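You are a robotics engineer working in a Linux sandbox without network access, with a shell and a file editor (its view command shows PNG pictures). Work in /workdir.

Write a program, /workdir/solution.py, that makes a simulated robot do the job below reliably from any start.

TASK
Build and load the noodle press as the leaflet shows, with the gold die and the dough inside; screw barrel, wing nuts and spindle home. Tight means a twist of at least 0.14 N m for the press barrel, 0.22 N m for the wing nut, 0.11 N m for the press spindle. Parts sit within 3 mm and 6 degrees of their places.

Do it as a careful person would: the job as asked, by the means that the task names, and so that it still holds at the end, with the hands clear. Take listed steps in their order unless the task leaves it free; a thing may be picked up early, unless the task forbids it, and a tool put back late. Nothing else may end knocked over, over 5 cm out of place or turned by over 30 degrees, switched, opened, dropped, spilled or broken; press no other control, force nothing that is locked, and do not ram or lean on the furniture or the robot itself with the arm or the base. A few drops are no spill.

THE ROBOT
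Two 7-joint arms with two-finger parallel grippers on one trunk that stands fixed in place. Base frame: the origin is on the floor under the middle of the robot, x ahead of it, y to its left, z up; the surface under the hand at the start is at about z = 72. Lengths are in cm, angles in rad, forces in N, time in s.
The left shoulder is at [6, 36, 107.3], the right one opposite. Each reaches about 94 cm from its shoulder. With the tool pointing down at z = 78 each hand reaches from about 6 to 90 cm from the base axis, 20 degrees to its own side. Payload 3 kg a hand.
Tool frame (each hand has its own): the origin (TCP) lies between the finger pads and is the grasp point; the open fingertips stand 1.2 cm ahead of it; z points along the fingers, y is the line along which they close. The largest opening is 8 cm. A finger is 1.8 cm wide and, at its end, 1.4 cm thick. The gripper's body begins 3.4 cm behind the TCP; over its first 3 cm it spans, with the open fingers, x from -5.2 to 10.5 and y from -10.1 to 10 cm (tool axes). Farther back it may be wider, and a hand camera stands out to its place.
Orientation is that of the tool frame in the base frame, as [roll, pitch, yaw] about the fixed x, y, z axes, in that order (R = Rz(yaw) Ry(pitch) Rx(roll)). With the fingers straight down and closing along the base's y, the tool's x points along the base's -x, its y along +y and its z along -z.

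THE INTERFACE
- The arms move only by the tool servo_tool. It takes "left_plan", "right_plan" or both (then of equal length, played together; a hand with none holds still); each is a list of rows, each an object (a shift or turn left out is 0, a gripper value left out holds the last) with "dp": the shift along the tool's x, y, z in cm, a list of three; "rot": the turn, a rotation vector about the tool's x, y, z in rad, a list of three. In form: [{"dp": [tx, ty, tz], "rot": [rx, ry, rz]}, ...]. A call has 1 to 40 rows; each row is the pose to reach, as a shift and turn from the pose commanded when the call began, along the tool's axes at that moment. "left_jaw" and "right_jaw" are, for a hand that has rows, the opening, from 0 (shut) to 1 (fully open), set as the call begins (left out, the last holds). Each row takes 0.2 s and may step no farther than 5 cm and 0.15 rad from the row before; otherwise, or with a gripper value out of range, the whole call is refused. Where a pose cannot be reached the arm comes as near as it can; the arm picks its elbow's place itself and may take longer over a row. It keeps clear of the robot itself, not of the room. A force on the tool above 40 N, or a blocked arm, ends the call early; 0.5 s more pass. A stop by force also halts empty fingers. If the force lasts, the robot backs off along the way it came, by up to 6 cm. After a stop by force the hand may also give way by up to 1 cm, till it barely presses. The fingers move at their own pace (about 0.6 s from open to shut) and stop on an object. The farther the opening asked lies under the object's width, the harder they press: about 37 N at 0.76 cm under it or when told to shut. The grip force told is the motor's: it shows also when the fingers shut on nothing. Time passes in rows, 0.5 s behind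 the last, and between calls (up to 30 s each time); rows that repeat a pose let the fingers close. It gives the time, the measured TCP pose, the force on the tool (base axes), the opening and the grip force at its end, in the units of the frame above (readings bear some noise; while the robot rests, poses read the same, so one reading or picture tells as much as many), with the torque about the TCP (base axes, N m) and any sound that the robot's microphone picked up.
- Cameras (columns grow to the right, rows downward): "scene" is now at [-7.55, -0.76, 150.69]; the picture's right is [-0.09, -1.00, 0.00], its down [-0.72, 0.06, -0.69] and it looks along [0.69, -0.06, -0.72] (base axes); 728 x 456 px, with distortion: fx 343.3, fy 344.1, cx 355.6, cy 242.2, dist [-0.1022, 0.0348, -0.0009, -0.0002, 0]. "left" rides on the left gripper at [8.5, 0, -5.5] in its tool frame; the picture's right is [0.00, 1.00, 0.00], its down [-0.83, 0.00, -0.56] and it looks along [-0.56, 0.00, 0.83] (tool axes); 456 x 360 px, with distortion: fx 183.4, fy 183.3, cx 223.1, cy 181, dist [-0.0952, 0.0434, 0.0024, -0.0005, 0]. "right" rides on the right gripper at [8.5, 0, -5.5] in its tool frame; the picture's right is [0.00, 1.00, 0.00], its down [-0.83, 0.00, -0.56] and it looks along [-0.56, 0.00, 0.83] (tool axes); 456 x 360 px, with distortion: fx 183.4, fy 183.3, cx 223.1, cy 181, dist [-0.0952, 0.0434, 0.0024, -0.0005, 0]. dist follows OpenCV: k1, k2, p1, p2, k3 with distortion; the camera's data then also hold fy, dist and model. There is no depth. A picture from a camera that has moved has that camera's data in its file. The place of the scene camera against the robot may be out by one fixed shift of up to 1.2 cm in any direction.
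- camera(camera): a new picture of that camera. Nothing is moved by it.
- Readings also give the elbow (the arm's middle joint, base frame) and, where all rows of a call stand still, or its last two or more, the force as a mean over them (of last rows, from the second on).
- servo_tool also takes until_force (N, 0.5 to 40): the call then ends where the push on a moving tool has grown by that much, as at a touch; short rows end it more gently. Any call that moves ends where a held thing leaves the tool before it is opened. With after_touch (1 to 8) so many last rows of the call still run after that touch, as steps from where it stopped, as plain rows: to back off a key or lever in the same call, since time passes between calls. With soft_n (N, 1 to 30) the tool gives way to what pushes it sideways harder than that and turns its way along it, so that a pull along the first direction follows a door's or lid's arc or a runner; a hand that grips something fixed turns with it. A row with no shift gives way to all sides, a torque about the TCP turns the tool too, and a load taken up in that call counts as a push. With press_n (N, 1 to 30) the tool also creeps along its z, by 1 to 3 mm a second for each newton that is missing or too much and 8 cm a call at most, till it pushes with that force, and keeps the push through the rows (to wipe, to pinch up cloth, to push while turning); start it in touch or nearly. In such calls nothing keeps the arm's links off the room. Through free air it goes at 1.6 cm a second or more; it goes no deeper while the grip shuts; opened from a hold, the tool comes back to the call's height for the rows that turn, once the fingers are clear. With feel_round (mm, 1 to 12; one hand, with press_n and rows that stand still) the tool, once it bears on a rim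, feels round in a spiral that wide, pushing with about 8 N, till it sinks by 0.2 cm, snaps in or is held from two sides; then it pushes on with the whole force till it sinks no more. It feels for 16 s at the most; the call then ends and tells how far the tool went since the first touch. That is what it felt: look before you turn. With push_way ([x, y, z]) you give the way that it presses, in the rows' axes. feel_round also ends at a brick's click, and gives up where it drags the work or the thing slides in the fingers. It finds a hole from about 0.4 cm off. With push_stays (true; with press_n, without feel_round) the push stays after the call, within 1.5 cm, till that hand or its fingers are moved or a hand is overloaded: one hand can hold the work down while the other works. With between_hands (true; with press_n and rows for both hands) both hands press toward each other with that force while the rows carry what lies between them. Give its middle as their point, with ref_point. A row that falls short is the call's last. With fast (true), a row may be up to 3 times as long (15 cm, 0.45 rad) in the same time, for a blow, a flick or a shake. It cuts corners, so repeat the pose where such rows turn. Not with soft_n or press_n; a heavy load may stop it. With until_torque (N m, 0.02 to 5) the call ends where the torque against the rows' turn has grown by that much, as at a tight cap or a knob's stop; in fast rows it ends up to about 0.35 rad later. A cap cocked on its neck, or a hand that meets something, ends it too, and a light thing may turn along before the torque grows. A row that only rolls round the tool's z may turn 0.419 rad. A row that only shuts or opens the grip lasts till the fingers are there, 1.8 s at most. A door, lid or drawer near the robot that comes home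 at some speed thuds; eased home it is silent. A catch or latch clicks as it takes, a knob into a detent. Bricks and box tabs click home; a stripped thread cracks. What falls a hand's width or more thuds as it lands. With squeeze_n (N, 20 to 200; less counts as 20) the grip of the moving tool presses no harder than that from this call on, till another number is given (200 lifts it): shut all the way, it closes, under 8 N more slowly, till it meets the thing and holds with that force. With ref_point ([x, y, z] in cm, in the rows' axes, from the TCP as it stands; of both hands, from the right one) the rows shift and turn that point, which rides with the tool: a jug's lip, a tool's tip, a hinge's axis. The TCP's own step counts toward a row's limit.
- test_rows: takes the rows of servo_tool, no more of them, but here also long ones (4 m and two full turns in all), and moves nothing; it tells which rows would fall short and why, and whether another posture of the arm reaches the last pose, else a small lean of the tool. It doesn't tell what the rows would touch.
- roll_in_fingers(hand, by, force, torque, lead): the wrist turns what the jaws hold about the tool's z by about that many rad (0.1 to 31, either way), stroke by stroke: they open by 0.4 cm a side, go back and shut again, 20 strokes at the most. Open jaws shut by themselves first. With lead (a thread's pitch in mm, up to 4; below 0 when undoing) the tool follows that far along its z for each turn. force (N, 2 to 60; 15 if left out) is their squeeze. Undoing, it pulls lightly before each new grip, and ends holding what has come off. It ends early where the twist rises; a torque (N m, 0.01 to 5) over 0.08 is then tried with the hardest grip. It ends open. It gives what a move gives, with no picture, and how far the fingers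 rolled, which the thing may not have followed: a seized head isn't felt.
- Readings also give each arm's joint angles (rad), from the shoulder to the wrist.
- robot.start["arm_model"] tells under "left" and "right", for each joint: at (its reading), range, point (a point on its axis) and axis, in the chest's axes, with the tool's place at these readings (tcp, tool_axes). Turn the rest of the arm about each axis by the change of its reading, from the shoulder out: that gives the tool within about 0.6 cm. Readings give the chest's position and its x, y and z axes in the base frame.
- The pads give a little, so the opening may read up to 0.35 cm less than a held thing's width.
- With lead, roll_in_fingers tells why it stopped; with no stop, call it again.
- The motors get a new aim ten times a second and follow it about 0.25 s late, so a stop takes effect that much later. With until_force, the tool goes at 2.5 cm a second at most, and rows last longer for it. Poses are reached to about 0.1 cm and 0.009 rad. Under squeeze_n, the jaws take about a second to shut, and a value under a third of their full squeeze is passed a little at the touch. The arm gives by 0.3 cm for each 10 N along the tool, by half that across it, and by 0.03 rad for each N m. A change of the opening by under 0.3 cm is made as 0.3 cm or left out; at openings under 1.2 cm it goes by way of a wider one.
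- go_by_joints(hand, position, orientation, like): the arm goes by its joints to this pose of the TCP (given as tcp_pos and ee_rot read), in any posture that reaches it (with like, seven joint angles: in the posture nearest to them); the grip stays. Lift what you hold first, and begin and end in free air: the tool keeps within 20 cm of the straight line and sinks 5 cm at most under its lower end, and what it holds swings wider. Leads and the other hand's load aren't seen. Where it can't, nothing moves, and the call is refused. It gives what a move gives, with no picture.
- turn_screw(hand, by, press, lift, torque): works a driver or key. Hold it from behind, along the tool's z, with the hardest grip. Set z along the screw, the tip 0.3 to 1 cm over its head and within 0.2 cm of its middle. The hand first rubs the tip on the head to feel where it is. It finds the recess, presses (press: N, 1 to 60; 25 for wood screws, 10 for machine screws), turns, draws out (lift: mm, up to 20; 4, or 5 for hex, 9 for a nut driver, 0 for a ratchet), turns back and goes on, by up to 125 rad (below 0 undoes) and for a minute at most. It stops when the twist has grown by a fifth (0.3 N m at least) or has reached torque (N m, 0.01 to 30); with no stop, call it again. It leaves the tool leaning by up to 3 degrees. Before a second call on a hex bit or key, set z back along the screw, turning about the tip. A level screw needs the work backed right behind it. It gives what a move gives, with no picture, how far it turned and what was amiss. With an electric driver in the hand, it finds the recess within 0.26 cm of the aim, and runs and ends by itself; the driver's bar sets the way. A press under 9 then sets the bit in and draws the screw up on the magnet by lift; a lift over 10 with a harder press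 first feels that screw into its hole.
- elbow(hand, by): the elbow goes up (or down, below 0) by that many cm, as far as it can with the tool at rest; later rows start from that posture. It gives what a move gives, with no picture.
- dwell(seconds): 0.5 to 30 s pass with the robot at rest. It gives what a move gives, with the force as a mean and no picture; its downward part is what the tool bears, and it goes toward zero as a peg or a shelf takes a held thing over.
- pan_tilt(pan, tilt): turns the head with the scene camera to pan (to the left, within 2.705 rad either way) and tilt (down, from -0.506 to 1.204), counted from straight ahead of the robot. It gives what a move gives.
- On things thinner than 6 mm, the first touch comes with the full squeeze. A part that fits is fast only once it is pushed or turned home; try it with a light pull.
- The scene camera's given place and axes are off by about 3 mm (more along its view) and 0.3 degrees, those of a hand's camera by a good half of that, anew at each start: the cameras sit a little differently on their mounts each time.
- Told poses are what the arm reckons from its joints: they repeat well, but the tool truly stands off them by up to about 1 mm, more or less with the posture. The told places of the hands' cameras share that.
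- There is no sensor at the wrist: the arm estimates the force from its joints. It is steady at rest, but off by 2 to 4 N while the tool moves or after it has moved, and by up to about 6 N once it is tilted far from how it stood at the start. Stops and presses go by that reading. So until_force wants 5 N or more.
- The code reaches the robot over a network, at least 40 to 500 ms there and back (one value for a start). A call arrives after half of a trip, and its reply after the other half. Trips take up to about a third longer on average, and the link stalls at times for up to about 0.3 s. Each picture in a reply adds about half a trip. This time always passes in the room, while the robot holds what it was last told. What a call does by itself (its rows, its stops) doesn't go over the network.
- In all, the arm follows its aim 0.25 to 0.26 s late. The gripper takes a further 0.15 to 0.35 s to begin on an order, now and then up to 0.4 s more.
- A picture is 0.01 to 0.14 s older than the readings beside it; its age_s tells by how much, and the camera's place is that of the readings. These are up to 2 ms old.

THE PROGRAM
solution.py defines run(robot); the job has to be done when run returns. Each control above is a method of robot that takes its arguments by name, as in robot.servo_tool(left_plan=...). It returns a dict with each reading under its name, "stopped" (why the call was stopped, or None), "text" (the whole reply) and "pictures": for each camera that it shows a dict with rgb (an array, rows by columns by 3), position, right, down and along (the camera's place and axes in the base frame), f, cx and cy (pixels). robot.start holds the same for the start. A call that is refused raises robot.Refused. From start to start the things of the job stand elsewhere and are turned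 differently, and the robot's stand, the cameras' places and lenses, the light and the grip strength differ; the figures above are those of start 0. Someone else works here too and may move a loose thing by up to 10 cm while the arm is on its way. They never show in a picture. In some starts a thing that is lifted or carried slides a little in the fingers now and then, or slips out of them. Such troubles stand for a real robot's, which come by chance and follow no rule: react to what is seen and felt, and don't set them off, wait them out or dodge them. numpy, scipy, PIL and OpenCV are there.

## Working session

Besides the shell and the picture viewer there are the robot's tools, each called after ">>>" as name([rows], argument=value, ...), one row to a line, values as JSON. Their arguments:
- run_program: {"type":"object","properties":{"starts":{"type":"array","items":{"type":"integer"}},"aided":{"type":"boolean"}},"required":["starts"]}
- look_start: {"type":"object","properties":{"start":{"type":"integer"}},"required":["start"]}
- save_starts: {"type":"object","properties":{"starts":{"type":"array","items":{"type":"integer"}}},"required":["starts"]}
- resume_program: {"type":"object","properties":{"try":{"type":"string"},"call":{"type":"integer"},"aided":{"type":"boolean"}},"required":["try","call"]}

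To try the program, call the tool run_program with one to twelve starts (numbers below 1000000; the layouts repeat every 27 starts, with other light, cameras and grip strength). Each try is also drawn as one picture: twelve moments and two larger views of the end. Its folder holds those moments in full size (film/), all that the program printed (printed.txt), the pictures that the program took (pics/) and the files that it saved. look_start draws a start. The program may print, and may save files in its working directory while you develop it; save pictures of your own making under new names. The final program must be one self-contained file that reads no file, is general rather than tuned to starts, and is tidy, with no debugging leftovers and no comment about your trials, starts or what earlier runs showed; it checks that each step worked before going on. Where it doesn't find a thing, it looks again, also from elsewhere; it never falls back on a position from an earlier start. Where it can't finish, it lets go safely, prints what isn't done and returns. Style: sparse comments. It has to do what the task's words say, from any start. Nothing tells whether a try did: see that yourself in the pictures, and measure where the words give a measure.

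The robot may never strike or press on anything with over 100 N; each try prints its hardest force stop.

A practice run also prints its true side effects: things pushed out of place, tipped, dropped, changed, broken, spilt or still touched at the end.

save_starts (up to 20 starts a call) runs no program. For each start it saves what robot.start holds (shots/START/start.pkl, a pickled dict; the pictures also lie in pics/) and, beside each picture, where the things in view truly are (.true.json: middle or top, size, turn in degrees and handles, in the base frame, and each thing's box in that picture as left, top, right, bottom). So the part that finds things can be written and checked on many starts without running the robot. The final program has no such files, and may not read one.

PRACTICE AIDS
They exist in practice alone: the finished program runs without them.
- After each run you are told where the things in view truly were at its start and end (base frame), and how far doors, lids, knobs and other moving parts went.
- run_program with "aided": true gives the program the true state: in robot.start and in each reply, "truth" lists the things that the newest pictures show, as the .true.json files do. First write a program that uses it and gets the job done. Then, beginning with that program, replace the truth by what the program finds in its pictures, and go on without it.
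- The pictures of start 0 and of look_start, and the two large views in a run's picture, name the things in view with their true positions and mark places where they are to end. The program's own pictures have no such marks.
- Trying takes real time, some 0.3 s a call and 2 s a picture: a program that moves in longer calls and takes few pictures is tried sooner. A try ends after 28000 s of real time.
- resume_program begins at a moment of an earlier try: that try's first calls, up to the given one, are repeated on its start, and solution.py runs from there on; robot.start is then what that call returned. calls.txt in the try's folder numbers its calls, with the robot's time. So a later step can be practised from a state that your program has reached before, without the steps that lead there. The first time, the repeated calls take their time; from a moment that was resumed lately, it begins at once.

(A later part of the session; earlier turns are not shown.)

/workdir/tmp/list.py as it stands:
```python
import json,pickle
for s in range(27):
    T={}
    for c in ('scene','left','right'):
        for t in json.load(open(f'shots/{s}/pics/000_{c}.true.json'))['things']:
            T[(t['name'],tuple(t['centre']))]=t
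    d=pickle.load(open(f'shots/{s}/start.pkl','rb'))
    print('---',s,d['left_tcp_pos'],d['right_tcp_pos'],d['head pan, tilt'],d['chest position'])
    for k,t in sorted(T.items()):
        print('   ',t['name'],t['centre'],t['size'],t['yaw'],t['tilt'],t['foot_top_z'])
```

```bash
cd /workdir; python3 tmp/list.py | tail -n +225; cat > tmp/sheet.py <<'E'
import cv2,numpy as np,json
ims=[]
for s in range(27):
    im=cv2.imread(f'shots/{s}/pics/000_scene.png')
    t=json.load(open(f'shots/{s}/pics/000_scene.true.json'))['things']
    B=np.array([x['box'] for x in t])
    b=[B[:,0].min(),B[:,1].min(),B[:,2].max(),B[:,3].max()]
    cx,cy=(b[0]+b[2])//2,(b[1]+b[3])//2
    im=cv2.copyMakeBorder(im,200,200,200,200,cv2.BORDER_CONSTANT)
    c=im[cy+200-130:cy+200+70,cx+200-150:cx+200+150]
    c=cv2.resize(c,None,fx=2,fy=2,interpolation=cv2.INTER_CUBIC)
    cv2.putText(c,str(s),(5,25),0,0.9,(0,0,255),2)
    ims.append(c)
for k in range(3):
    cv2.imwrite(f'tmp/sheet{k}.png',np.vstack([np.hstack(ims[k*9+r*3:k*9+r*3+3]) for r in range(3)]))
E
python3 tmp/sheet.py
```

```text
    noodle dough roll [67.9, -16.2, 74.2] [3.0, 2.9, 3.2] 104.0 0 [72.6, 75.8]
    noodle press kit board [73.0, -8.0, 73.7] [64.0, 30.0, 3.4] -90.0 0 [72.0, 75.4]
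    piston [74.8, -32.7, 74.1] [3.2, 3.2, 3.0] -163.0 0 [72.6, 75.6]
    press barrel [80.1, -39.4, 75.5] [5.3, 5.3, 5.8] -177.0 0 [72.6, 78.4]
    press bridge [82.0, 13.5, 74.6] [17.6, 5.8, 1.6] -90.0 0 [73.8, 75.4]
    press spindle [88.8, -43.4, 73.9] [4.5, 3.9, 6.3] 33.0 90 [72.0, 75.9]
    press stand [77.5, -8.0, 81.7] [20.0, 11.0, 18.3] -90.0 0 [72.6, 90.9]
    press yoke [73.0, 13.5, 74.4] [17.6, 3.0, 1.2] -90.0 0 [73.8, 75.0]
    ribbon die [64.0, 17.0, 73.1] [3.6, 3.6, 1.0] -90.0 0 [72.6, 73.6]
    round-hole die [64.0, 9.0, 73.1] [3.6, 3.6, 1.0] -90.0 0 [72.6, 73.6]
    wing nut [69.3, -23.4, 73.4] [3.8, 1.7, 2.1] 53.0 90 [72.6, 74.3]
    wing nut [69.3, 7.1, 73.4] [3.8, 1.7, 2.1] -88.0 90 [72.6, 74.3]
--- 17 [47.92, 7.59, 104.18] [38.81, -37.68, 107.15] [-0.079, 0.789] [0.01, 0.0, 107.28]
    noodle cup [64.1, -31.0, 74.4] [5.8, 5.5, 3.6] -99.0 0 [72.6, 76.2]
    noodle dough roll [60.8, -15.8, 74.2] [3.0, 2.9, 3.2] 168.0 0 [72.6, 75.8]
    noodle press kit board [73.0, -8.0, 73.7] [64.0, 30.0, 3.4] -90.0 0 [72.0, 75.4]
    piston [75.7, -26.9, 74.1] [3.2, 3.2, 3.0] 135.0 0 [72.6, 75.6]
    press barrel [69.4, -39.5, 75.5] [5.3, 5.3, 5.8] 27.0 0 [72.6, 78.4]
    press bridge [82.0, 13.5, 74.6] [17.6, 5.8, 1.6] -90.0 0 [73.8, 75.4]
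    press spindle [85.9, -29.4, 74.5] [4.5, 3.9, 6.3] 179.0 90 [72.6, 76.5]
    press stand [77.5, -8.0, 81.7] [20.0, 11.0, 18.3] -90.0 0 [72.6, 90.9]
    press yoke [64.2, 11.2, 73.2] [17.6, 3.0, 1.2] 1.0 0 [72.6, 73.8]
    ribbon die [64.0, 17.0, 73.1] [3.6, 3.6, 1.0] -90.0 0 [72.6, 73.6]
    round-hole die [66.4, 3.2, 73.1] [3.6, 3.6, 1.0] 54.0 0 [72.6, 73.6]
    wing nut [67.8, -8.6, 73.4] [3.8, 1.7, 2.1] -56.0 90 [72.6, 74.3]
    wing nut [76.6, -32.4, 73.4] [3.8, 1.7, 2.1] 150.0 90 [72.6, 74.3]
--- 18 [48.21, 5.42, 99.81] [45.97, -27.57, 106.3] [-0.141, 0.77] [-0.0, 0.0, 107.3]
    noodle cup [68.2, -30.2, 74.4] [5.8, 5.5, 3.6] -10.0 0 [72.6, 76.2]
    noodle dough roll [65.5, -22.6, 74.2] [3.0, 2.9, 3.2] -33.0 0 [72.6, 75.8]
    noodle press kit board [73.0, -3.0, 73.7] [64.0, 30.0, 3.4] -90.0 0 [72.0, 75.4]
    piston [86.7, -36.1, 73.8] [3.2, 3.2, 3.0] -15.0 17 [71.8, 75.9]
    press barrel [86.1, -20.7, 75.5] [5.3, 5.3, 5.8] -18.0 0 [72.6, 78.4]
    press bridge [82.0, 18.5, 74.6] [17.6, 5.8, 1.6] -90.0 0 [73.8, 75.4]
    press spindle [76.5, -34.3, 74.5] [4.5, 3.9, 6.3] -138.0 90 [72.6, 76.5]
    press stand [77.5, -3.0, 81.7] [20.0, 11.0, 18.3] -90.0 0 [72.6, 90.9]
    press yoke [73.0, 18.5, 74.4] [17.6, 3.0, 1.2] -90.0 0 [73.8, 75.0]
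    ribbon die [64.0, 22.0, 73.1] [3.6, 3.6, 1.0] -90.0 0 [72.6, 73.6]
    round-hole die [64.0, 0.6, 73.1] [3.6, 3.6, 1.0] -58.0 0 [72.6, 73.6]
    wing nut [56.1, -22.4, 72.7] [3.8, 1.7, 2.1] -132.0 123 [71.5, 74.0]
    wing nut [68.1, 9.2, 73.4] [3.8, 1.7, 2.1] -91.0 90 [72.6, 74.3]
--- 19 [54.49, 20.57, 103.29] [49.83, -33.92, 97.92] [-0.098, 0.759] [0.01, 0.01, 107.29]
    noodle cup [81.8, -23.5, 74.4] [5.8, 5.5, 3.6] -14.0 0 [72.6, 76.2]
    noodle dough roll [70.1, -42.7, 73.6] [3.0, 2.9, 3.2] -16.0 0 [72.0, 75.2]
    noodle press kit board [73.0, -3.0, 73.7] [64.0, 30.0, 3.4] -90.0 0 [72.0, 75.4]
    piston [65.3, -7.7, 74.1] [3.2, 3.2, 3.0] 26.0 0 [72.6, 75.6]
    press barrel [80.4, -38.8, 74.9] [5.3, 5.3, 5.8] 100.0 0 [72.0, 77.8]
    press bridge [82.0, 18.5, 74.6] [17.6, 5.8, 1.6] -90.0 0 [73.8, 75.4]
    press spindle [62.9, -16.8, 74.5] [4.5, 3.9, 6.3] -74.0 90 [72.6, 76.5]
    press stand [77.5, -3.0, 81.7] [20.0, 11.0, 18.3] -90.0 0 [72.6, 90.9]
    press yoke [73.0, 18.5, 74.4] [17.6, 3.0, 1.2] -90.0 0 [73.8, 75.0]
    ribbon die [64.0, 22.0, 73.1] [3.6, 3.6, 1.0] -90.0 0 [72.6, 73.6]
    round-hole die [67.3, -1.2, 73.1] [3.6, 3.6, 1.0] -81.0 0 [72.6, 73.6]
    wing nut [86.7, -11.6, 73.4] [3.8, 1.7, 2.1] 91.0 90 [72.6, 74.3]
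    wing nut [89.8, 12.4, 72.8] [3.8, 1.7, 2.1] -149.0 90 [72.0, 73.7]
--- 20 [66.53, 18.93, 103.3] [54.76, -40.16, 97.63] [-0.056, 0.778] [0.01, 0.01, 107.3]
    noodle cup [82.3, -37.2, 74.1] [5.8, 5.5, 3.6] -119.0 8 [71.8, 76.4]
    noodle dough roll [64.2, -10.2, 74.2] [3.0, 2.9, 3.2] 21.0 0 [72.6, 75.8]
    noodle press kit board [73.0, -3.0, 73.7] [64.0, 30.0, 3.4] -90.0 0 [72.0, 75.4]
    piston [88.9, -22.7, 73.9] [3.2, 3.2, 3.0] -121.0 19 [71.7, 76.0]
    press barrel [56.3, -6.4, 75.3] [5.3, 5.3, 5.8] -13.0 9 [71.9, 78.6]
    press bridge [82.0, 18.5, 74.6] [17.6, 5.8, 1.6] -90.0 0 [73.8, 75.4]
    press spindle [62.0, -31.7, 74.5] [4.5, 3.9, 6.3] -101.0 90 [72.6, 76.5]
    press stand [77.5, -3.0, 81.7] [20.0, 11.0, 18.3] -90.0 0 [72.6, 90.9]
    press yoke [62.9, 14.3, 74.2] [17.6, 3.0, 1.2] 58.0 0 [73.6, 74.8]
    ribbon die [64.0, 22.0, 73.1] [3.6, 3.6, 1.0] -90.0 0 [72.6, 73.6]
    round-hole die [64.0, 14.0, 73.1] [3.6, 3.6, 1.0] -90.0 0 [72.6, 73.6]
    wing nut [69.6, -21.8, 73.4] [3.8, 1.7, 2.1] 3.0 90 [72.6, 74.3]
    wing nut [76.3, 12.1, 73.4] [3.8, 1.7, 2.1] -45.0 90 [72.6, 74.3]
--- 21 [53.67, 13.8, 103.04] [59.97, -35.13, 100.57] [-0.035, 0.759] [-0.0, -0.0, 107.27]
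    noodle cup [79.3, -18.4, 74.4] [5.8, 5.5, 3.6] -55.0 0 [72.6, 76.2]
    noodle dough roll [67.2, -14.3, 74.2] [3.0, 2.9, 3.2] 110.0 0 [72.6, 75.8]
    noodle press kit board [73.0, -3.0, 73.7] [64.0, 30.0, 3.4] -90.0 0 [72.0, 75.4]
    piston [89.3, -32.8, 73.8] [3.2, 3.2, 3.0] -178.0 14 [72.0, 75.7]
    press barrel [65.5, -7.2, 75.5] [5.3, 5.3, 5.8] -137.0 0 [72.6, 78.4]
    press bridge [82.0, 18.5, 74.6] [17.6, 5.8, 1.6] -90.0 0 [73.8, 75.4]
    press spindle [87.2, -7.1, 74.5] [4.5, 3.9, 6.3] -88.0 90 [72.6, 76.5]
    press stand [77.5, -3.0, 81.7] [20.0, 11.0, 18.3] -90.0 0 [72.6, 90.9]
    press yoke [73.0, 18.5, 74.4] [17.6, 3.0, 1.2] -90.0 0 [73.8, 75.0]
    ribbon die [64.0, 22.0, 73.1] [3.6, 3.6, 1.0] -90.0 0 [72.6, 73.6]
    round-hole die [66.5, 13.2, 73.1] [3.6, 3.6, 1.0] 6.0 0 [72.6, 73.6]
    wing nut [62.6, -15.1, 73.4] [3.8, 1.7, 2.1] 97.0 90 [72.6, 74.3]
    wing nut [64.3, 7.8, 73.4] [3.8, 1.7, 2.1] -1.0 90 [72.6, 74.3]
--- 22 [51.63, 8.87, 103.54] [47.02, -29.0, 108.22] [0.063, 0.82] [0.0, 0.01, 107.32]
    noodle cup [78.8, -31.6, 74.2] [5.8, 5.5, 3.6] 162.0 9 [71.8, 76.5]
    noodle dough roll [59.3, -11.9, 74.2] [3.0, 2.9, 3.2] 120.0 0 [72.6, 75.8]
    noodle press kit board [73.0, 2.0, 73.7] [64.0, 30.0, 3.4] -90.0 0 [72.0, 75.4]
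    piston [61.4, -28.1, 74.1] [3.2, 3.2, 3.0] -97.0 0 [72.6, 75.6]
    press barrel [69.7, -17.9, 75.5] [5.3, 5.3, 5.8] -153.0 0 [72.6, 78.4]
    press bridge [82.0, 23.5, 74.6] [17.6, 5.8, 1.6] -90.0 0 [73.8, 75.4]
    press spindle [88.4, -26.2, 74.5] [4.5, 3.9, 6.3] -96.0 90 [72.6, 76.5]
    press stand [77.5, 2.0, 81.7] [20.0, 11.0, 18.3] -90.0 0 [72.6, 90.9]
    press yoke [64.2, 23.2, 73.2] [17.6, 3.0, 1.2] 172.0 0 [72.6, 73.8]
    ribbon die [64.0, 27.0, 73.1] [3.6, 3.6, 1.0] -90.0 0 [72.6, 73.6]
    round-hole die [63.2, 16.0, 73.1] [3.6, 3.6, 1.0] 163.0 0 [72.6, 73.6]
    wing nut [66.1, -8.2, 73.4] [3.8, 1.7, 2.1] 74.0 90 [72.6, 74.3]
    wing nut [69.4, 8.0, 73.4] [3.8, 1.7, 2.1] 92.0 90 [72.6, 74.3]
--- 23 [48.13, 5.98, 97.76] [54.47, -42.29, 98.32] [-0.094, 0.78] [0.0, 0.03, 107.29]
    noodle cup [66.9, -17.0, 74.4] [5.8, 5.5, 3.6] 78.0 0 [72.6, 76.2]
    noodle dough roll [68.2, -8.0, 74.2] [3.0, 2.9, 3.2] -87.0 0 [72.6, 75.8]
    noodle press kit board [73.0, -3.0, 73.7] [64.0, 30.0, 3.4] -90.0 0 [72.0, 75.4]
    piston [75.4, -26.8, 74.1] [3.2, 3.2, 3.0] 96.0 0 [72.6, 75.6]
    press barrel [78.0, -36.6, 75.3] [5.3, 5.3, 5.8] 117.0 9 [71.9, 78.7]
    press bridge [79.8, 17.2, 74.6] [17.6, 5.8, 1.6] 44.0 0 [73.8, 75.4]
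    press spindle [57.8, -13.2, 74.5] [4.5, 3.9, 6.3] 115.0 90 [72.6, 76.5]
    press stand [77.5, -3.0, 81.7] [20.0, 11.0, 18.3] -90.0 0 [72.6, 90.9]
    press yoke [62.7, 14.2, 74.2] [17.6, 3.0, 1.2] -72.0 0 [73.6, 74.8]
    ribbon die [64.0, 22.0, 73.1] [3.6, 3.6, 1.0] -90.0 0 [72.6, 73.6]
    wing nut [58.9, -20.3, 73.4] [3.8, 1.7, 2.1] -179.0 90 [72.6, 74.3]
    wing nut [69.1, 1.3, 73.4] [3.8, 1.7, 2.1] -95.0 90 [72.6, 74.3]
--- 24 [47.9, 7.78, 101.73] [41.47, -38.82, 108.02] [-0.127, 0.777] [-0.01, -0.0, 107.28]
    noodle cup [64.6, -39.4, 74.4] [5.8, 5.5, 3.6] 80.0 0 [72.6, 76.2]
    noodle dough roll [60.7, -8.4, 74.2] [3.0, 2.9, 3.2] -20.0 0 [72.6, 75.8]
    noodle press kit board [73.0, -8.0, 73.7] [64.0, 30.0, 3.4] -90.0 0 [72.0, 75.4]
    piston [71.2, -39.7, 74.1] [3.2, 3.2, 3.0] 101.0 0 [72.6, 75.6]
    press barrel [72.8, -26.1, 75.5] [5.3, 5.3, 5.8] -76.0 0 [72.6, 78.4]
    press bridge [82.0, 13.5, 74.6] [17.6, 5.8, 1.6] -90.0 0 [73.8, 75.4]
    press spindle [82.1, -43.0, 73.5] [4.5, 3.9, 6.3] 126.0 72 [70.5, 76.5]
    press stand [77.5, -8.0, 81.7] [20.0, 11.0, 18.3] -90.0 0 [72.6, 90.9]
    press yoke [63.0, 11.1, 73.2] [17.6, 3.0, 1.2] 46.0 0 [72.6, 73.8]
    ribbon die [63.9, 17.1, 73.1] [3.6, 3.6, 1.0] -90.0 0 [72.6, 73.6]
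    round-hole die [70.4, 11.4, 73.1] [3.6, 3.6, 1.0] 1.0 0 [72.6, 73.6]
    wing nut [62.5, -16.3, 73.4] [3.8, 1.7, 2.1] -152.0 90 [72.0, 74.8]
    wing nut [86.1, -7.9, 73.4] [3.8, 1.7, 2.1] 78.0 90 [72.0, 74.8]
--- 25 [62.51, 19.19, 106.43] [41.2, -33.9, 99.07] [-0.159, 0.813] [0.0, -0.0, 107.29]
    noodle cup [61.6, -28.2, 74.4] [5.8, 5.5, 3.6] -173.0 0 [72.6, 76.2]
    noodle dough roll [71.8, -38.6, 73.4] [3.0, 2.9, 3.2] 175.0 90 [71.7, 75.2]
    noodle press kit board [73.0, -3.0, 73.7] [64.0, 30.0, 3.4] -90.0 0 [72.0, 75.4]
    piston [87.7, -36.2, 73.8] [3.2, 3.2, 3.0] 138.0 16 [71.8, 75.9]
    press barrel [72.1, -27.6, 75.5] [5.3, 5.3, 5.8] 40.0 0 [72.6, 78.4]
    press bridge [82.0, 18.5, 74.6] [17.6, 5.8, 1.6] -90.0 0 [73.8, 75.4]
    press spindle [81.7, -16.4, 74.5] [4.5, 3.9, 6.3] -6.0 90 [72.6, 76.5]
    press stand [77.5, -3.0, 81.7] [20.0, 11.0, 18.3] -90.0 0 [72.6, 90.9]
    press yoke [63.2, 19.2, 73.7] [17.6, 3.0, 1.2] 179.0 22 [72.6, 74.8]
    ribbon die [64.1, 22.5, 73.1] [3.6, 3.6, 1.0] -89.0 0 [72.6, 73.6]
    round-hole die [65.4, 16.2, 73.1] [3.6, 3.6, 1.0] -104.0 0 [72.6, 73.6]
    wing nut [63.5, 6.3, 73.4] [3.8, 1.7, 2.1] 11.0 90 [72.6, 74.3]
    wing nut [72.9, -15.8, 73.4] [3.8, 1.7, 2.1] -24.0 90 [72.6, 74.3]
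--- 26 [63.17, 10.55, 105.86] [43.37, -28.93, 106.33] [-0.14, 0.775] [0.01, 0.01, 107.31]
    noodle cup [58.3, -39.6, 74.4] [5.8, 5.5, 3.6] -134.0 0 [72.6, 76.2]
    noodle dough roll [87.6, -10.9, 74.2] [3.0, 2.9, 3.2] 20.0 0 [72.6, 75.8]
    noodle press kit board [73.0, -8.0, 73.7] [64.0, 30.0, 3.4] -90.0 0 [72.0, 75.4]
    piston [57.3, -2.0, 73.9] [3.2, 3.2, 3.0] -42.0 21 [71.7, 76.1]
    press barrel [86.7, -39.4, 75.4] [5.3, 5.3, 5.8] -7.0 12 [71.8, 79.0]
    press bridge [82.0, 13.5, 74.6] [17.6, 5.8, 1.6] -90.0 0 [73.8, 75.4]
    press spindle [76.2, -47.9, 73.9] [4.5, 3.9, 6.3] 147.0 90 [72.0, 75.9]
    press stand [77.5, -8.0, 81.7] [20.0, 11.0, 18.3] -90.0 0 [72.6, 90.9]
    press yoke [73.0, 13.5, 74.4] [17.6, 3.0, 1.2] -90.0 0 [73.8, 75.0]
    ribbon die [64.0, 17.0, 73.1] [3.6, 3.6, 1.0] -90.0 0 [72.6, 73.6]
    round-hole die [66.0, 7.6, 73.1] [3.6, 3.6, 1.0] 103.0 0 [72.6, 73.6]
    wing nut [59.2, 3.7, 73.4] [3.8, 1.7, 2.1] 164.0 90 [72.6, 74.3]
    wing nut [67.9, 0.4, 73.4] [3.8, 1.7, 2.1] 162.0 90 [72.6, 74.3]Traceback (most recent call last):
  File "/workdir/tmp/sheet.py", line 6, in <module>
    B=np.array([x['box'] for x in t])
                ~^^^^^^^
KeyError: 'box'
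```

View /workdir/tmp/sheet0.png

```text
The path /workdir/tmp/sheet0.png does not exist. Please provide a valid path.
```

```bash
cd /workdir; sed -i "s/for x in t\])/for x in t if 'box' in x])/" tmp/sheet.py; python3 tmp/sheet.py; grep -L '"box"' shots/*/pics/*.true.json; python3 - <<'E'
import json,glob
keys=set()
for f in glob.glob('shots/*/pics/*.true.json'):
    for t in json.load(open(f))['things']:
        keys|=set(t)
        if 'box' not in t: print(f,t)
print(keys)
E
```

```text
shots/3/pics/000_scene.true.json {'name': 'press bridge', 'centre': [82.0, 18.5, 74.6], 'size': [17.6, 5.8, 1.6], 'yaw': -90.0, 'tilt': 0, 'foot_top_z': [73.8, 75.4]}
shots/3/pics/000_scene.true.json {'name': 'noodle dough roll', 'centre': [85.4, -38.6, 73.6], 'size': [3.0, 2.9, 3.2], 'yaw': 91.0, 'tilt': 0, 'foot_top_z': [72.0, 75.2]}
shots/23/pics/000_right.true.json {'name': 'press yoke', 'centre': [62.7, 14.2, 74.2], 'size': [17.6, 3.0, 1.2], 'yaw': -72.0, 'tilt': 0, 'foot_top_z': [73.6, 74.8]}
shots/23/pics/000_right.true.json {'name': 'ribbon die', 'centre': [64.0, 22.0, 73.1], 'size': [3.6, 3.6, 1.0], 'yaw': -90.0, 'tilt': 0, 'foot_top_z': [72.6, 73.6]}
shots/26/pics/000_scene.true.json {'name': 'press barrel', 'centre': [86.7, -39.4, 75.4], 'size': [5.3, 5.3, 5.8], 'yaw': -7.0, 'tilt': 12, 'foot_top_z': [71.8, 79.0]}
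shots/26/pics/000_left.true.json {'name': 'noodle cup', 'centre': [58.3, -39.6, 74.4], 'size': [5.8, 5.5, 3.6], 'yaw': -134.0, 'tilt': 0, 'foot_top_z': [72.6, 76.2]}
shots/21/pics/000_right.true.json {'name': 'ribbon die', 'centre': [64.0, 22.0, 73.1], 'size': [3.6, 3.6, 1.0], 'yaw': -90.0, 'tilt': 0, 'foot_top_z': [72.6, 73.6]}
shots/2/pics/000_right.true.json {'name': 'round-hole die', 'centre': [64.0, 14.0, 73.1], 'size': [3.6, 3.6, 1.0], 'yaw': -90.0, 'tilt': 0, 'foot_top_z': [72.6, 73.6]}
shots/2/pics/000_left.true.json {'name': 'wing nut', 'centre': [86.9, -9.3, 73.4], 'size': [3.8, 1.7, 2.1], 'yaw': -165.0, 'tilt': 90, 'foot_top_z': [72.6, 74.3]}
shots/2/pics/000_left.true.json {'name': 'press spindle', 'centre': [91.2, -16.2, 73.4], 'size': [4.5, 3.9, 6.3], 'yaw': -34.0, 'tilt': 73, 'foot_top_z': [69.7, 77.1]}
shots/11/pics/000_right.true.json {'name': 'round-hole die', 'centre': [86.9, 3.6, 73.1], 'size': [3.6, 3.6, 1.0], 'yaw': 170.0, 'tilt': 0, 'foot_top_z': [72.6, 73.6]}
shots/13/pics/000_scene.true.json {'name': 'round-hole die', 'centre': [89.2, 15.0, 72.8], 'size': [3.6, 3.6, 1.0], 'yaw': 145.0, 'tilt': 12, 'foot_top_z': [71.8, 73.9]}
shots/13/pics/000_right.true.json {'name': 'ribbon die', 'centre': [64.0, 22.0, 73.1], 'size': [3.6, 3.6, 1.0], 'yaw': -90.0, 'tilt': 0, 'foot_top_z': [72.6, 73.6]}
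shots/6/pics/000_right.true.json {'name': 'ribbon die', 'centre': [64.0, 22.0, 73.1], 'size': [3.6, 3.6, 1.0], 'yaw': -90.0, 'tilt': 0, 'foot_top_z': [72.6, 73.6]}
shots/14/pics/000_scene.true.json {'name': 'press spindle', 'centre': [91.0, -35.6, 73.9], 'size': [4.5, 3.9, 6.3], 'yaw': 161.0, 'tilt': 90, 'foot_top_z': [72.0, 75.9]}
shots/14/pics/000_right.true.json {'name': 'ribbon die', 'centre': [64.0, 22.0, 73.1], 'size': [3.6, 3.6, 1.0], 'yaw': -90.0, 'tilt': 0, 'foot_top_z': [72.6, 73.6]}
shots/19/pics/000_right.true.json {'name': 'wing nut', 'centre': [86.7, -11.6, 73.4], 'size': [3.8, 1.7, 2.1], 'yaw': 91.0, 'tilt': 90, 'foot_top_z': [72.6, 74.3]}
shots/19/pics/000_right.true.json {'name': 'ribbon die', 'centre': [64.0, 22.0, 73.1], 'size': [3.6, 3.6, 1.0], 'yaw': -90.0, 'tilt': 0, 'foot_top_z': [72.6, 73.6]}
shots/19/pics/000_left.true.json {'name': 'noodle dough roll', 'centre': [70.1, -42.7, 73.6], 'size': [3.0, 2.9, 3.2], 'yaw': -16.0, 'tilt': 0, 'foot_top_z': [72.0, 75.2]}
shots/24/pics/000_right.true.json {'name': 'wing nut', 'centre': [86.1, -7.9, 73.4], 'size': [3.8, 1.7, 2.1], 'yaw': 78.0, 'tilt': 90, 'foot_top_z': [72.0, 74.8]}
shots/7/pics/000_right.true.json {'name': 'wing nut', 'centre': [89.7, -9.3, 72.8], 'size': [3.8, 1.7, 2.1], 'yaw': -167.0, 'tilt': 90, 'foot_top_z': [72.0, 73.7]}
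shots/20/pics/000_scene.true.json {'name': 'round-hole die', 'centre': [64.0, 14.0, 73.1], 'size': [3.6, 3.6, 1.0], 'yaw': -90.0, 'tilt': 0, 'foot_top_z': [72.6, 73.6]}
shots/20/pics/000_right.true.json {'name': 'round-hole die', 'centre': [64.0, 14.0, 73.1], 'size': [3.6, 3.6, 1.0], 'yaw': -90.0, 'tilt': 0, 'foot_top_z': [72.6, 73.6]}
shots/20/pics/000_right.true.json {'name': 'press yoke', 'centre': [62.9, 14.3, 74.2], 'size': [17.6, 3.0, 1.2], 'yaw': 58.0, 'tilt': 0, 'foot_top_z': [73.6, 74.8]}
shots/20/pics/000_right.true.json {'name': 'ribbon die', 'centre': [64.0, 22.0, 73.1], 'size': [3.6, 3.6, 1.0], 'yaw': -90.0, 'tilt': 0, 'foot_top_z': [72.6, 73.6]}
shots/20/pics/000_left.true.json {'name': 'press spindle', 'centre': [62.0, -31.7, 74.5], 'size': [4.5, 3.9, 6.3], 'yaw': -101.0, 'tilt': 90, 'foot_top_z': [72.6, 76.5]}
shots/10/pics/000_right.true.json {'name': 'ribbon die', 'centre': [64.0, 22.0, 73.1], 'size': [3.6, 3.6, 1.0], 'yaw': -90.0, 'tilt': 0, 'foot_top_z': [72.6, 73.6]}
shots/10/pics/000_left.true.json {'name': 'wing nut', 'centre': [59.1, -36.3, 72.7], 'size': [3.8, 1.7, 2.1], 'yaw': -34.0, 'tilt': 123, 'foot_top_z': [71.5, 74.0]}
shots/18/pics/000_left.true.json {'name': 'press barrel', 'centre': [86.1, -20.7, 75.5], 'size': [5.3, 5.3, 5.8], 'yaw': -18.0, 'tilt': 0, 'foot_top_z': [72.6, 78.4]}
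shots/16/pics/000_right.true.json {'name': 'ribbon die', 'centre': [64.0, 17.0, 73.1], 'size': [3.6, 3.6, 1.0], 'yaw': -90.0, 'tilt': 0, 'foot_top_z': [72.6, 73.6]}
shots/16/pics/000_left.true.json {'name': 'noodle cup', 'centre': [64.8, -37.9, 74.4], 'size': [5.8, 5.5, 3.6], 'yaw': -3.0, 'tilt': 0, 'foot_top_z': [72.6, 76.2]}
shots/4/pics/000_scene.true.json {'name': 'press bridge', 'centre': [82.0, 13.5, 74.6], 'size': [17.6, 5.8, 1.6], 'yaw': -90.0, 'tilt': 0, 'foot_top_z': [73.8, 75.4]}
shots/4/pics/000_scene.true.json {'name': 'wing nut', 'centre': [87.3, -4.2, 73.4], 'size': [3.8, 1.7, 2.1], 'yaw': 174.0, 'tilt': 90, 'foot_top_z': [72.6, 74.3]}
shots/4/pics/000_right.true.json {'name': 'wing nut', 'centre': [87.3, -4.2, 73.4], 'size': [3.8, 1.7, 2.1], 'yaw': 174.0, 'tilt': 90, 'foot_top_z': [72.6, 74.3]}
shots/1/pics/000_right.true.json {'name': 'wing nut', 'centre': [88.9, 6.3, 72.8], 'size': [3.8, 1.7, 2.1], 'yaw': -2.0, 'tilt': 90, 'foot_top_z': [71.4, 74.2]}
{'tilt', 'name', 'foot_top_z', 'yaw', 'box', 'size', 'centre'}
```

View /workdir/tmp/sheet0.png

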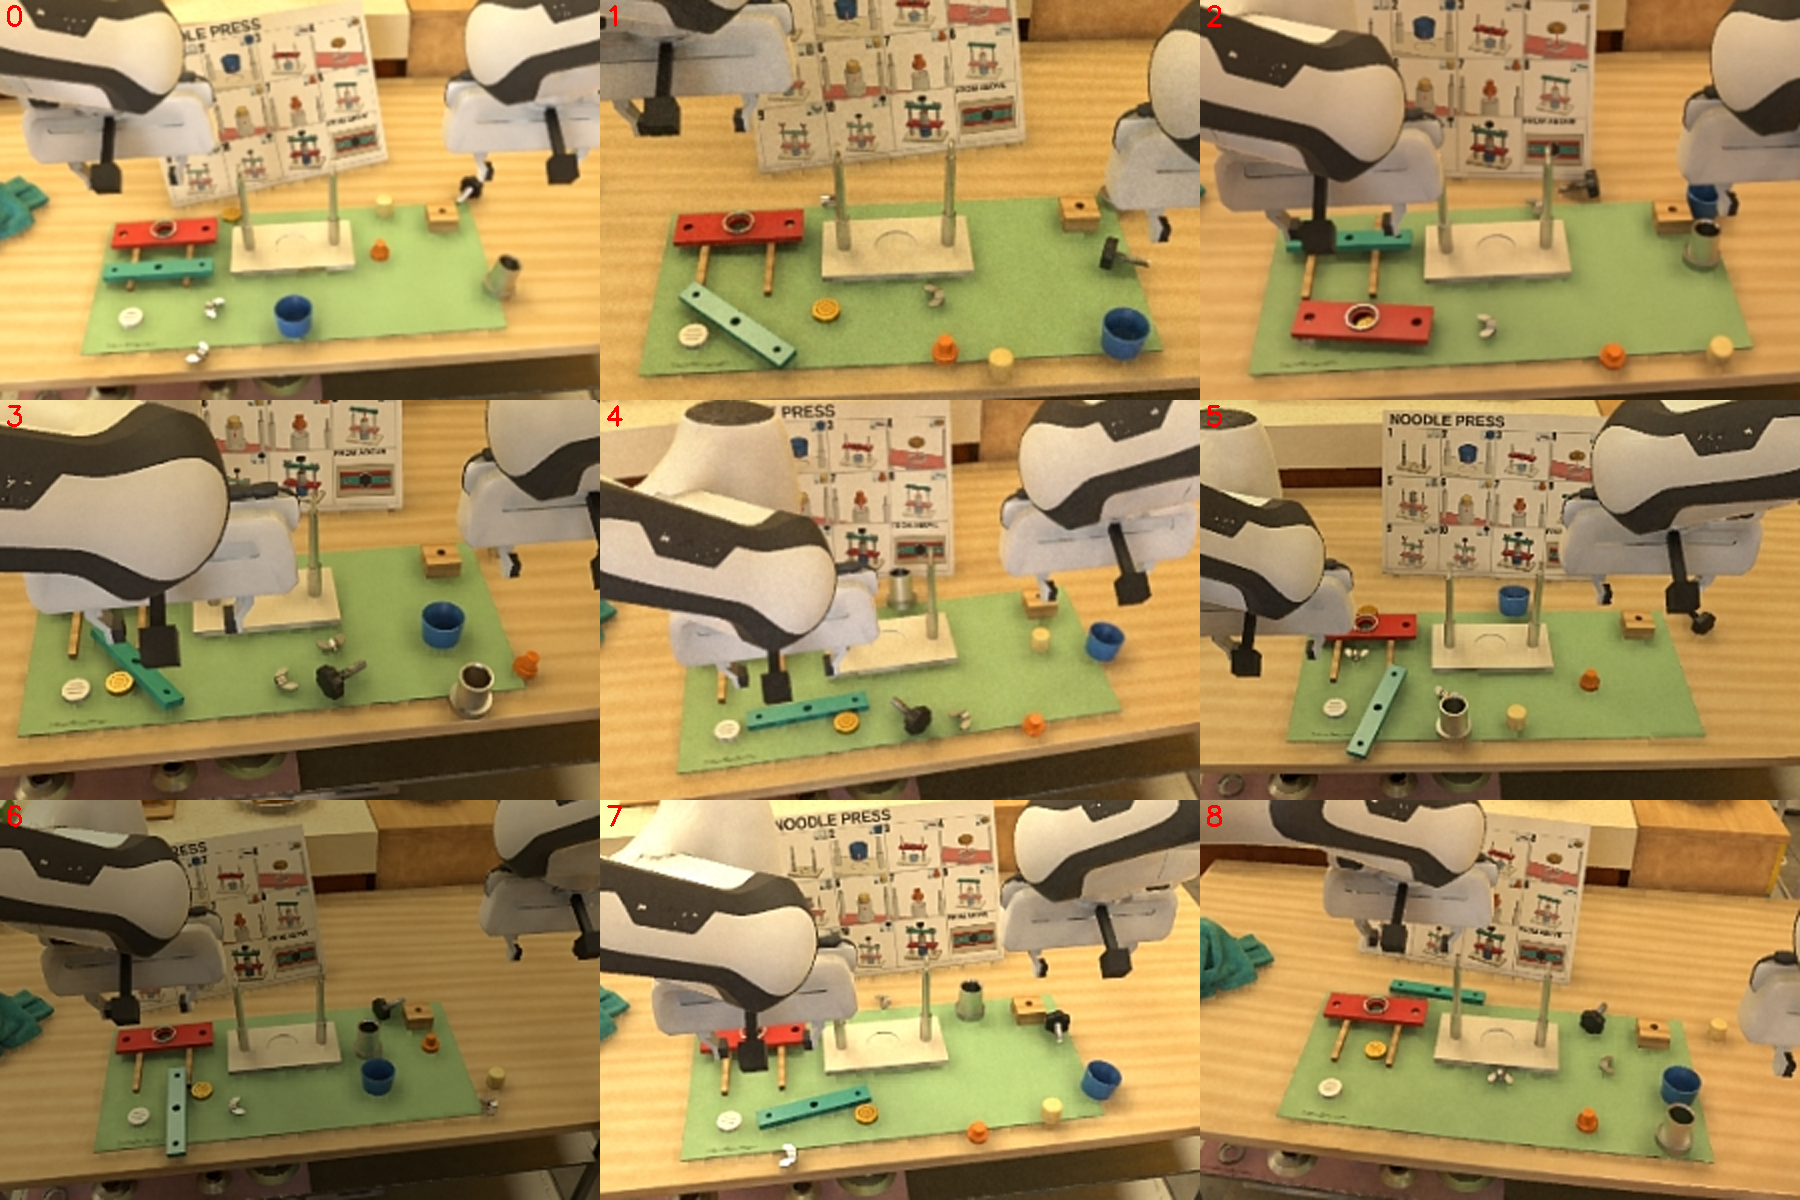

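View /workdir/tmp/sheet1.png

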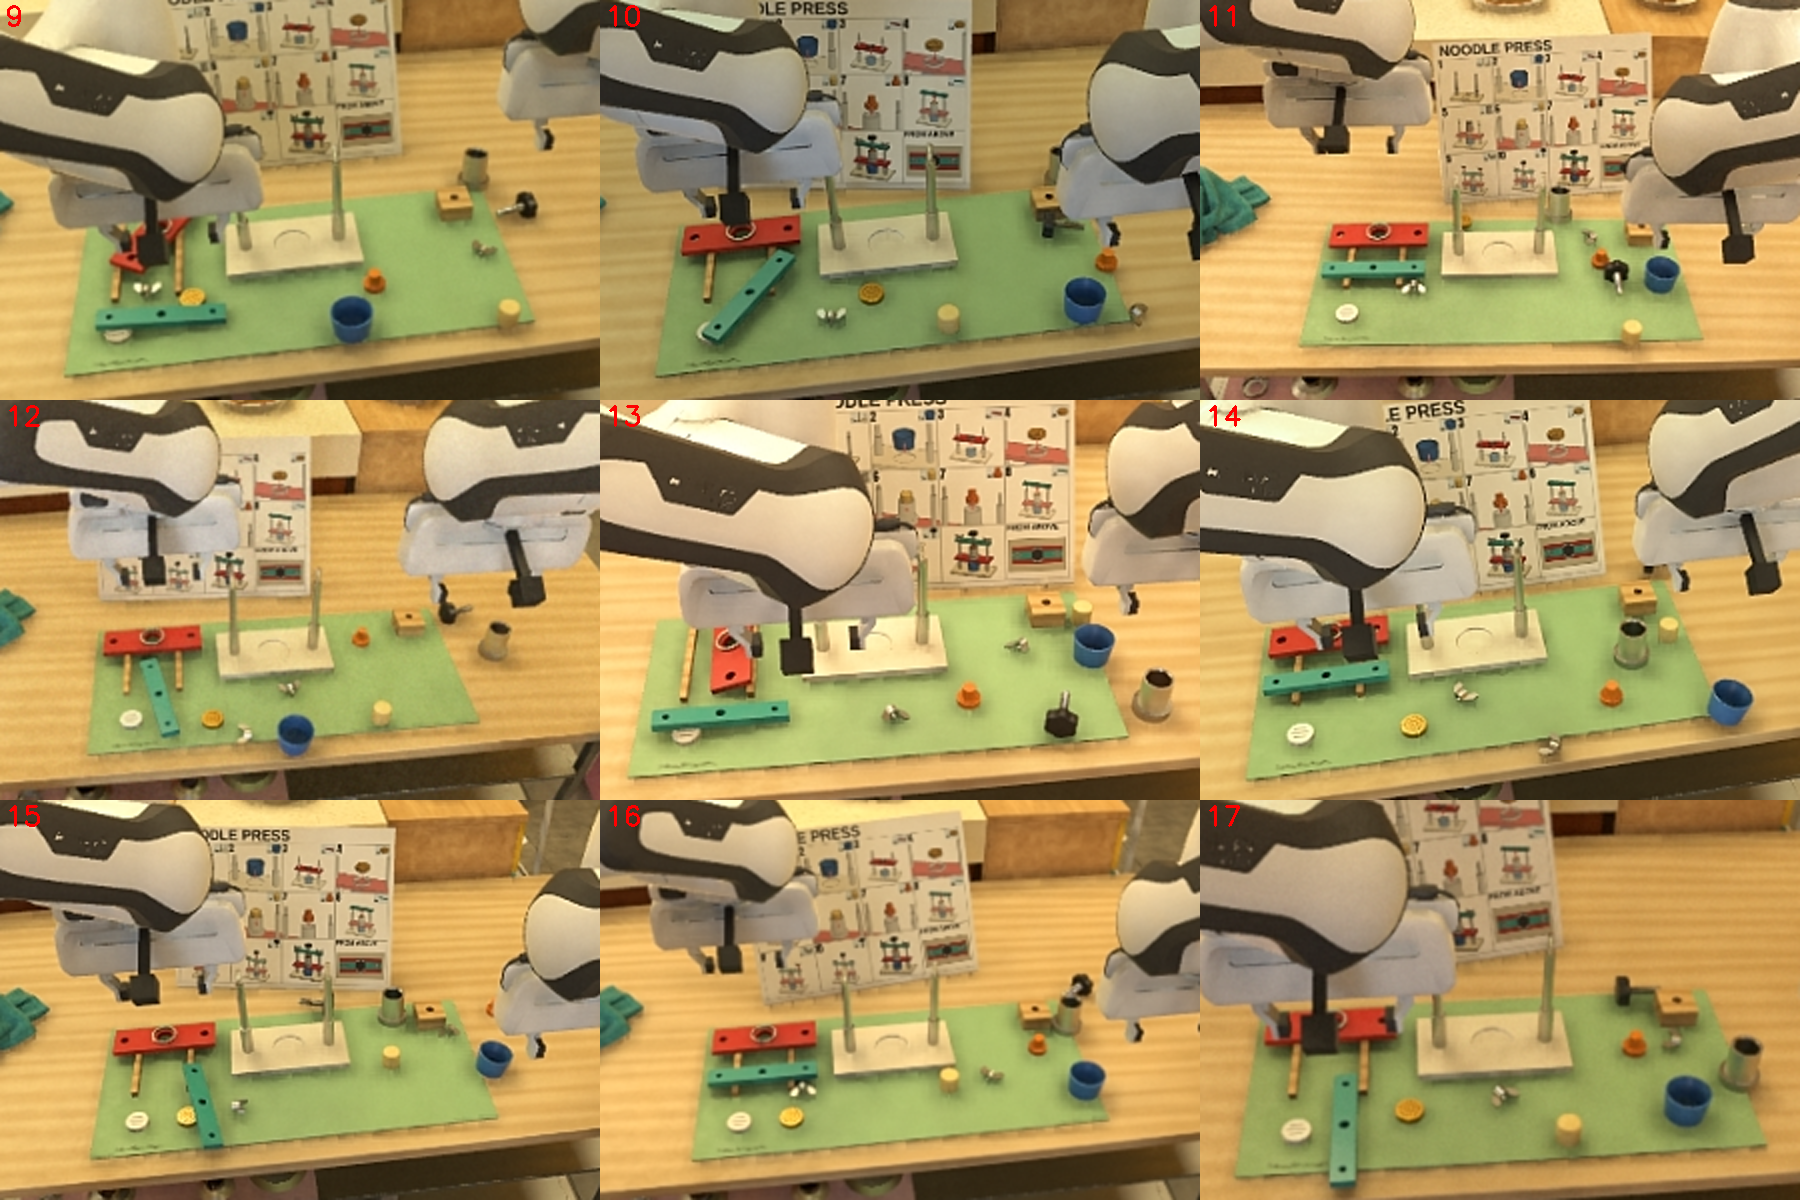

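View /workdir/tmp/sheet2.png

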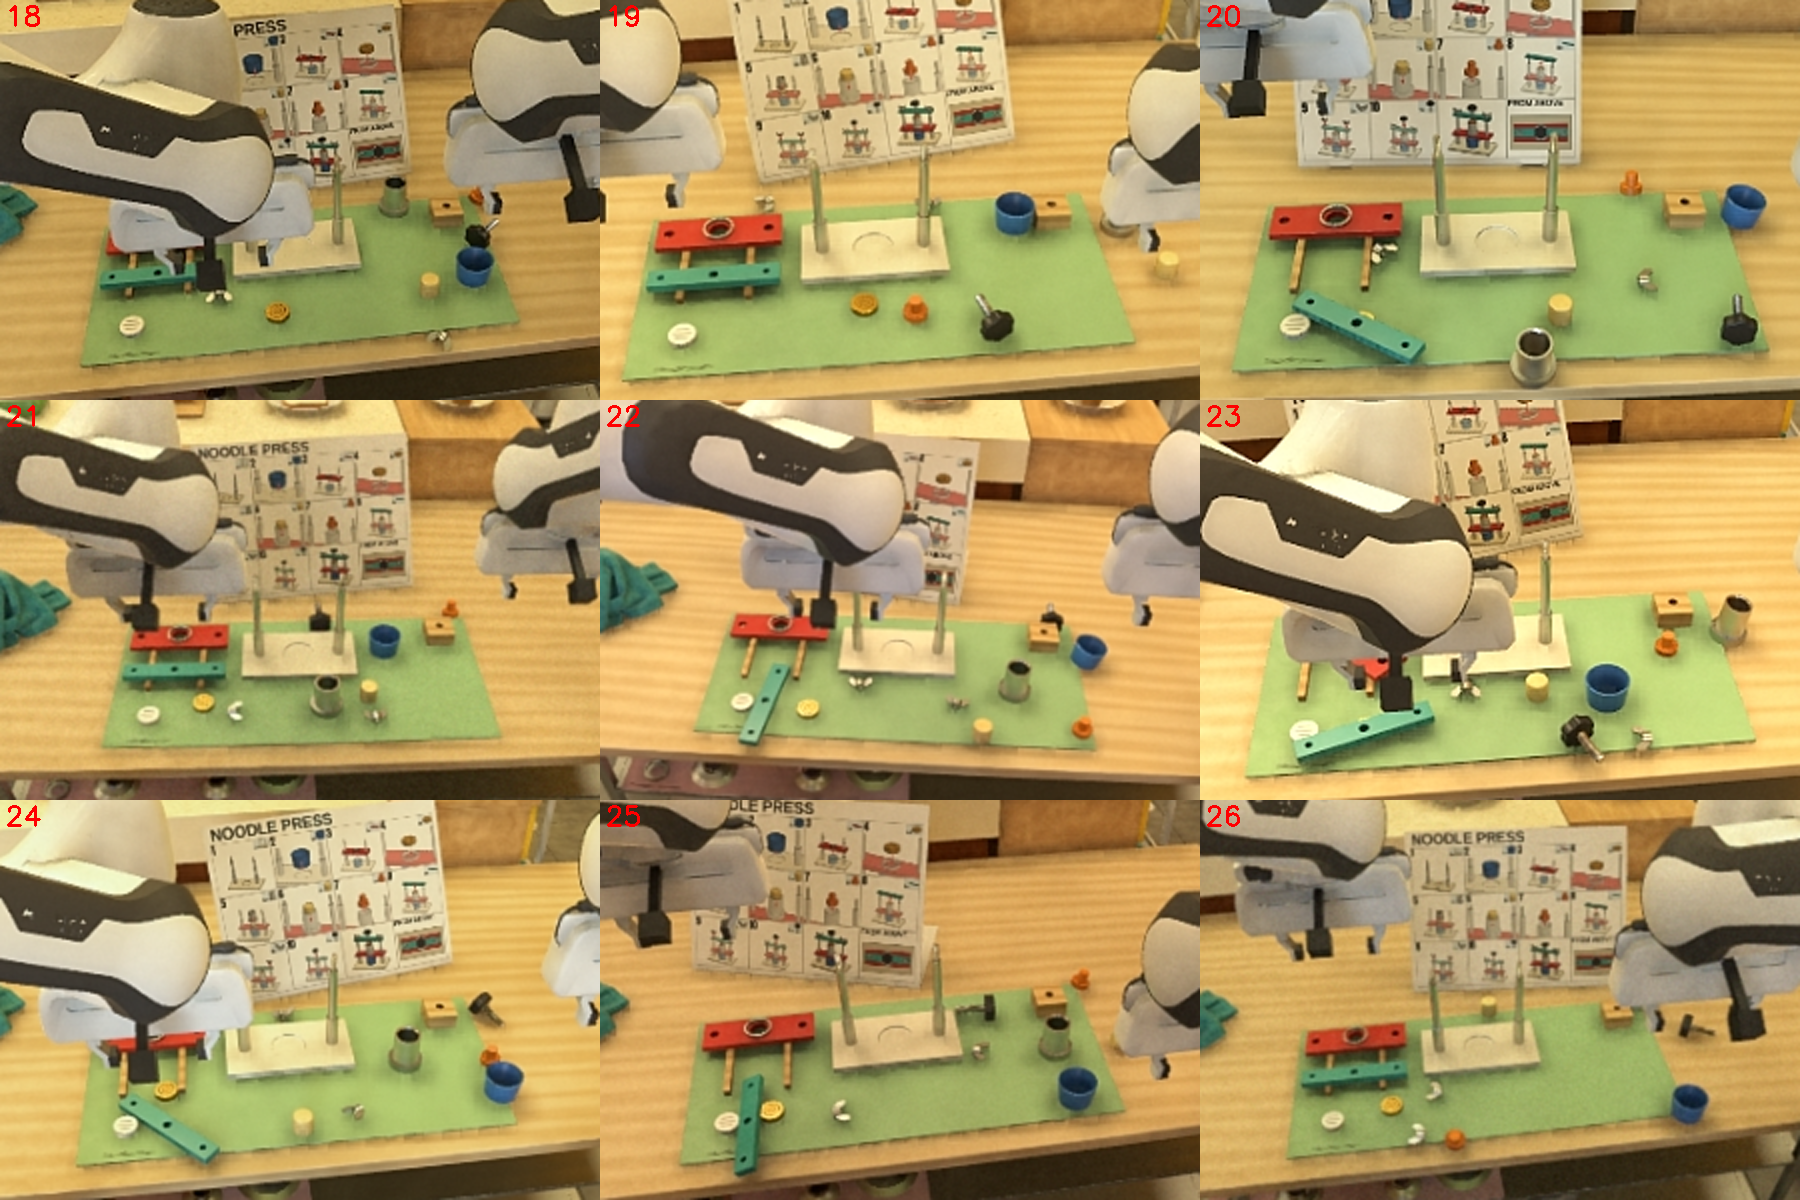

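```bash
cd /workdir; cat > tmp/base.py <<'E'
import numpy as np, cv2, json, pickle
from scipy.spatial.transform import Rotation as Rot
def Rm(rpy): return Rot.from_euler('xyz',rpy).as_matrix()
def rv(v): return Rot.from_rotvec(v).as_matrix()
DOWN=np.diag([-1.,1,-1])
def down(yaw=0,pitch=0): return rv([0,0,yaw])@rv([0,-pitch,0])@DOWN
class Rb:
    def __init__(s,robot):
        s.r=robot; s.last=robot.start; s.n=0
    def pose(s,h): return np.array(s.last[h+'_tcp_pos']),Rm(s.last[h+'_ee_rot'])
    def rows(s,h,p,R,step=4.0,ang=0.14):
        p0,R0=s.pose(h)
        d=R0.T@(np.array(p)-p0); w=Rot.from_matrix(R0.T@R).as_rotvec()
        n=int(max(1,np.ceil(np.linalg.norm(d)/step),np.ceil(np.linalg.norm(w)/ang)))
        return [{'dp':(d*k/n).tolist(),'rot':(w*k/n).tolist()} for k in range(1,n+1)]
    def go(s,h,p,R,jaw=None,step=4.0,ang=0.14,**kw):
        rows=s.rows(h,p,R,step,ang)
        a={h+'_plan':rows[:40]}
        if jaw is not None: a[h+'_jaw']=jaw
        s.last=s.r.servo_tool(**a,**kw)
        if len(rows)>40 and not s.last['stopped']: return s.go(h,p,R,None,step,ang,**kw)
        q,Q=s.pose(h)
        print(h,'go',np.round(p,2),'err',np.round(q-p,2),np.round(Rot.from_matrix(Q@R.T).as_rotvec(),3),'F',s.last[h+'_contact_force'],'open',s.last[h+'_opening'],s.last['stopped'],list(s.last.get('pictures',{})),'t',s.last['time'])
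        return s.last
    def pic(s,c,name):
        r=s.r.camera(camera=c); p=r['pictures'][c]
        cv2.imwrite(name+'.png',p['rgb'][:,:,::-1]); pickle.dump((p,{k:v for k,v in s.last.items() if k!='pictures'},r.get('truth')),open(name+'.pkl','wb'))
        return p
E
cat tmp/base.py > solution.py; cat >> solution.py <<'E'
def run(robot):
    b=Rb(robot)
    print(robot.start.keys())
    r=b.go('left',[55,35,104],down())
    print(r['text'])
    b.go('right',[55,-35,104],down())
    b.pic('scene','a0')
    for i,(p,pit) in enumerate([([80,2,106],0.5),([88,-4,106],0.55),([88,6,106],0.55),([88,6,99],0.55),([88,-4,99],0.55)]):
        b.go('left',p,down(0,pit))
        b.pic('left','leaf%d'%i)
    print(b.last['text'])
    print(robot.camera(camera='left')['text'])
E
```

```text
(no output)
```

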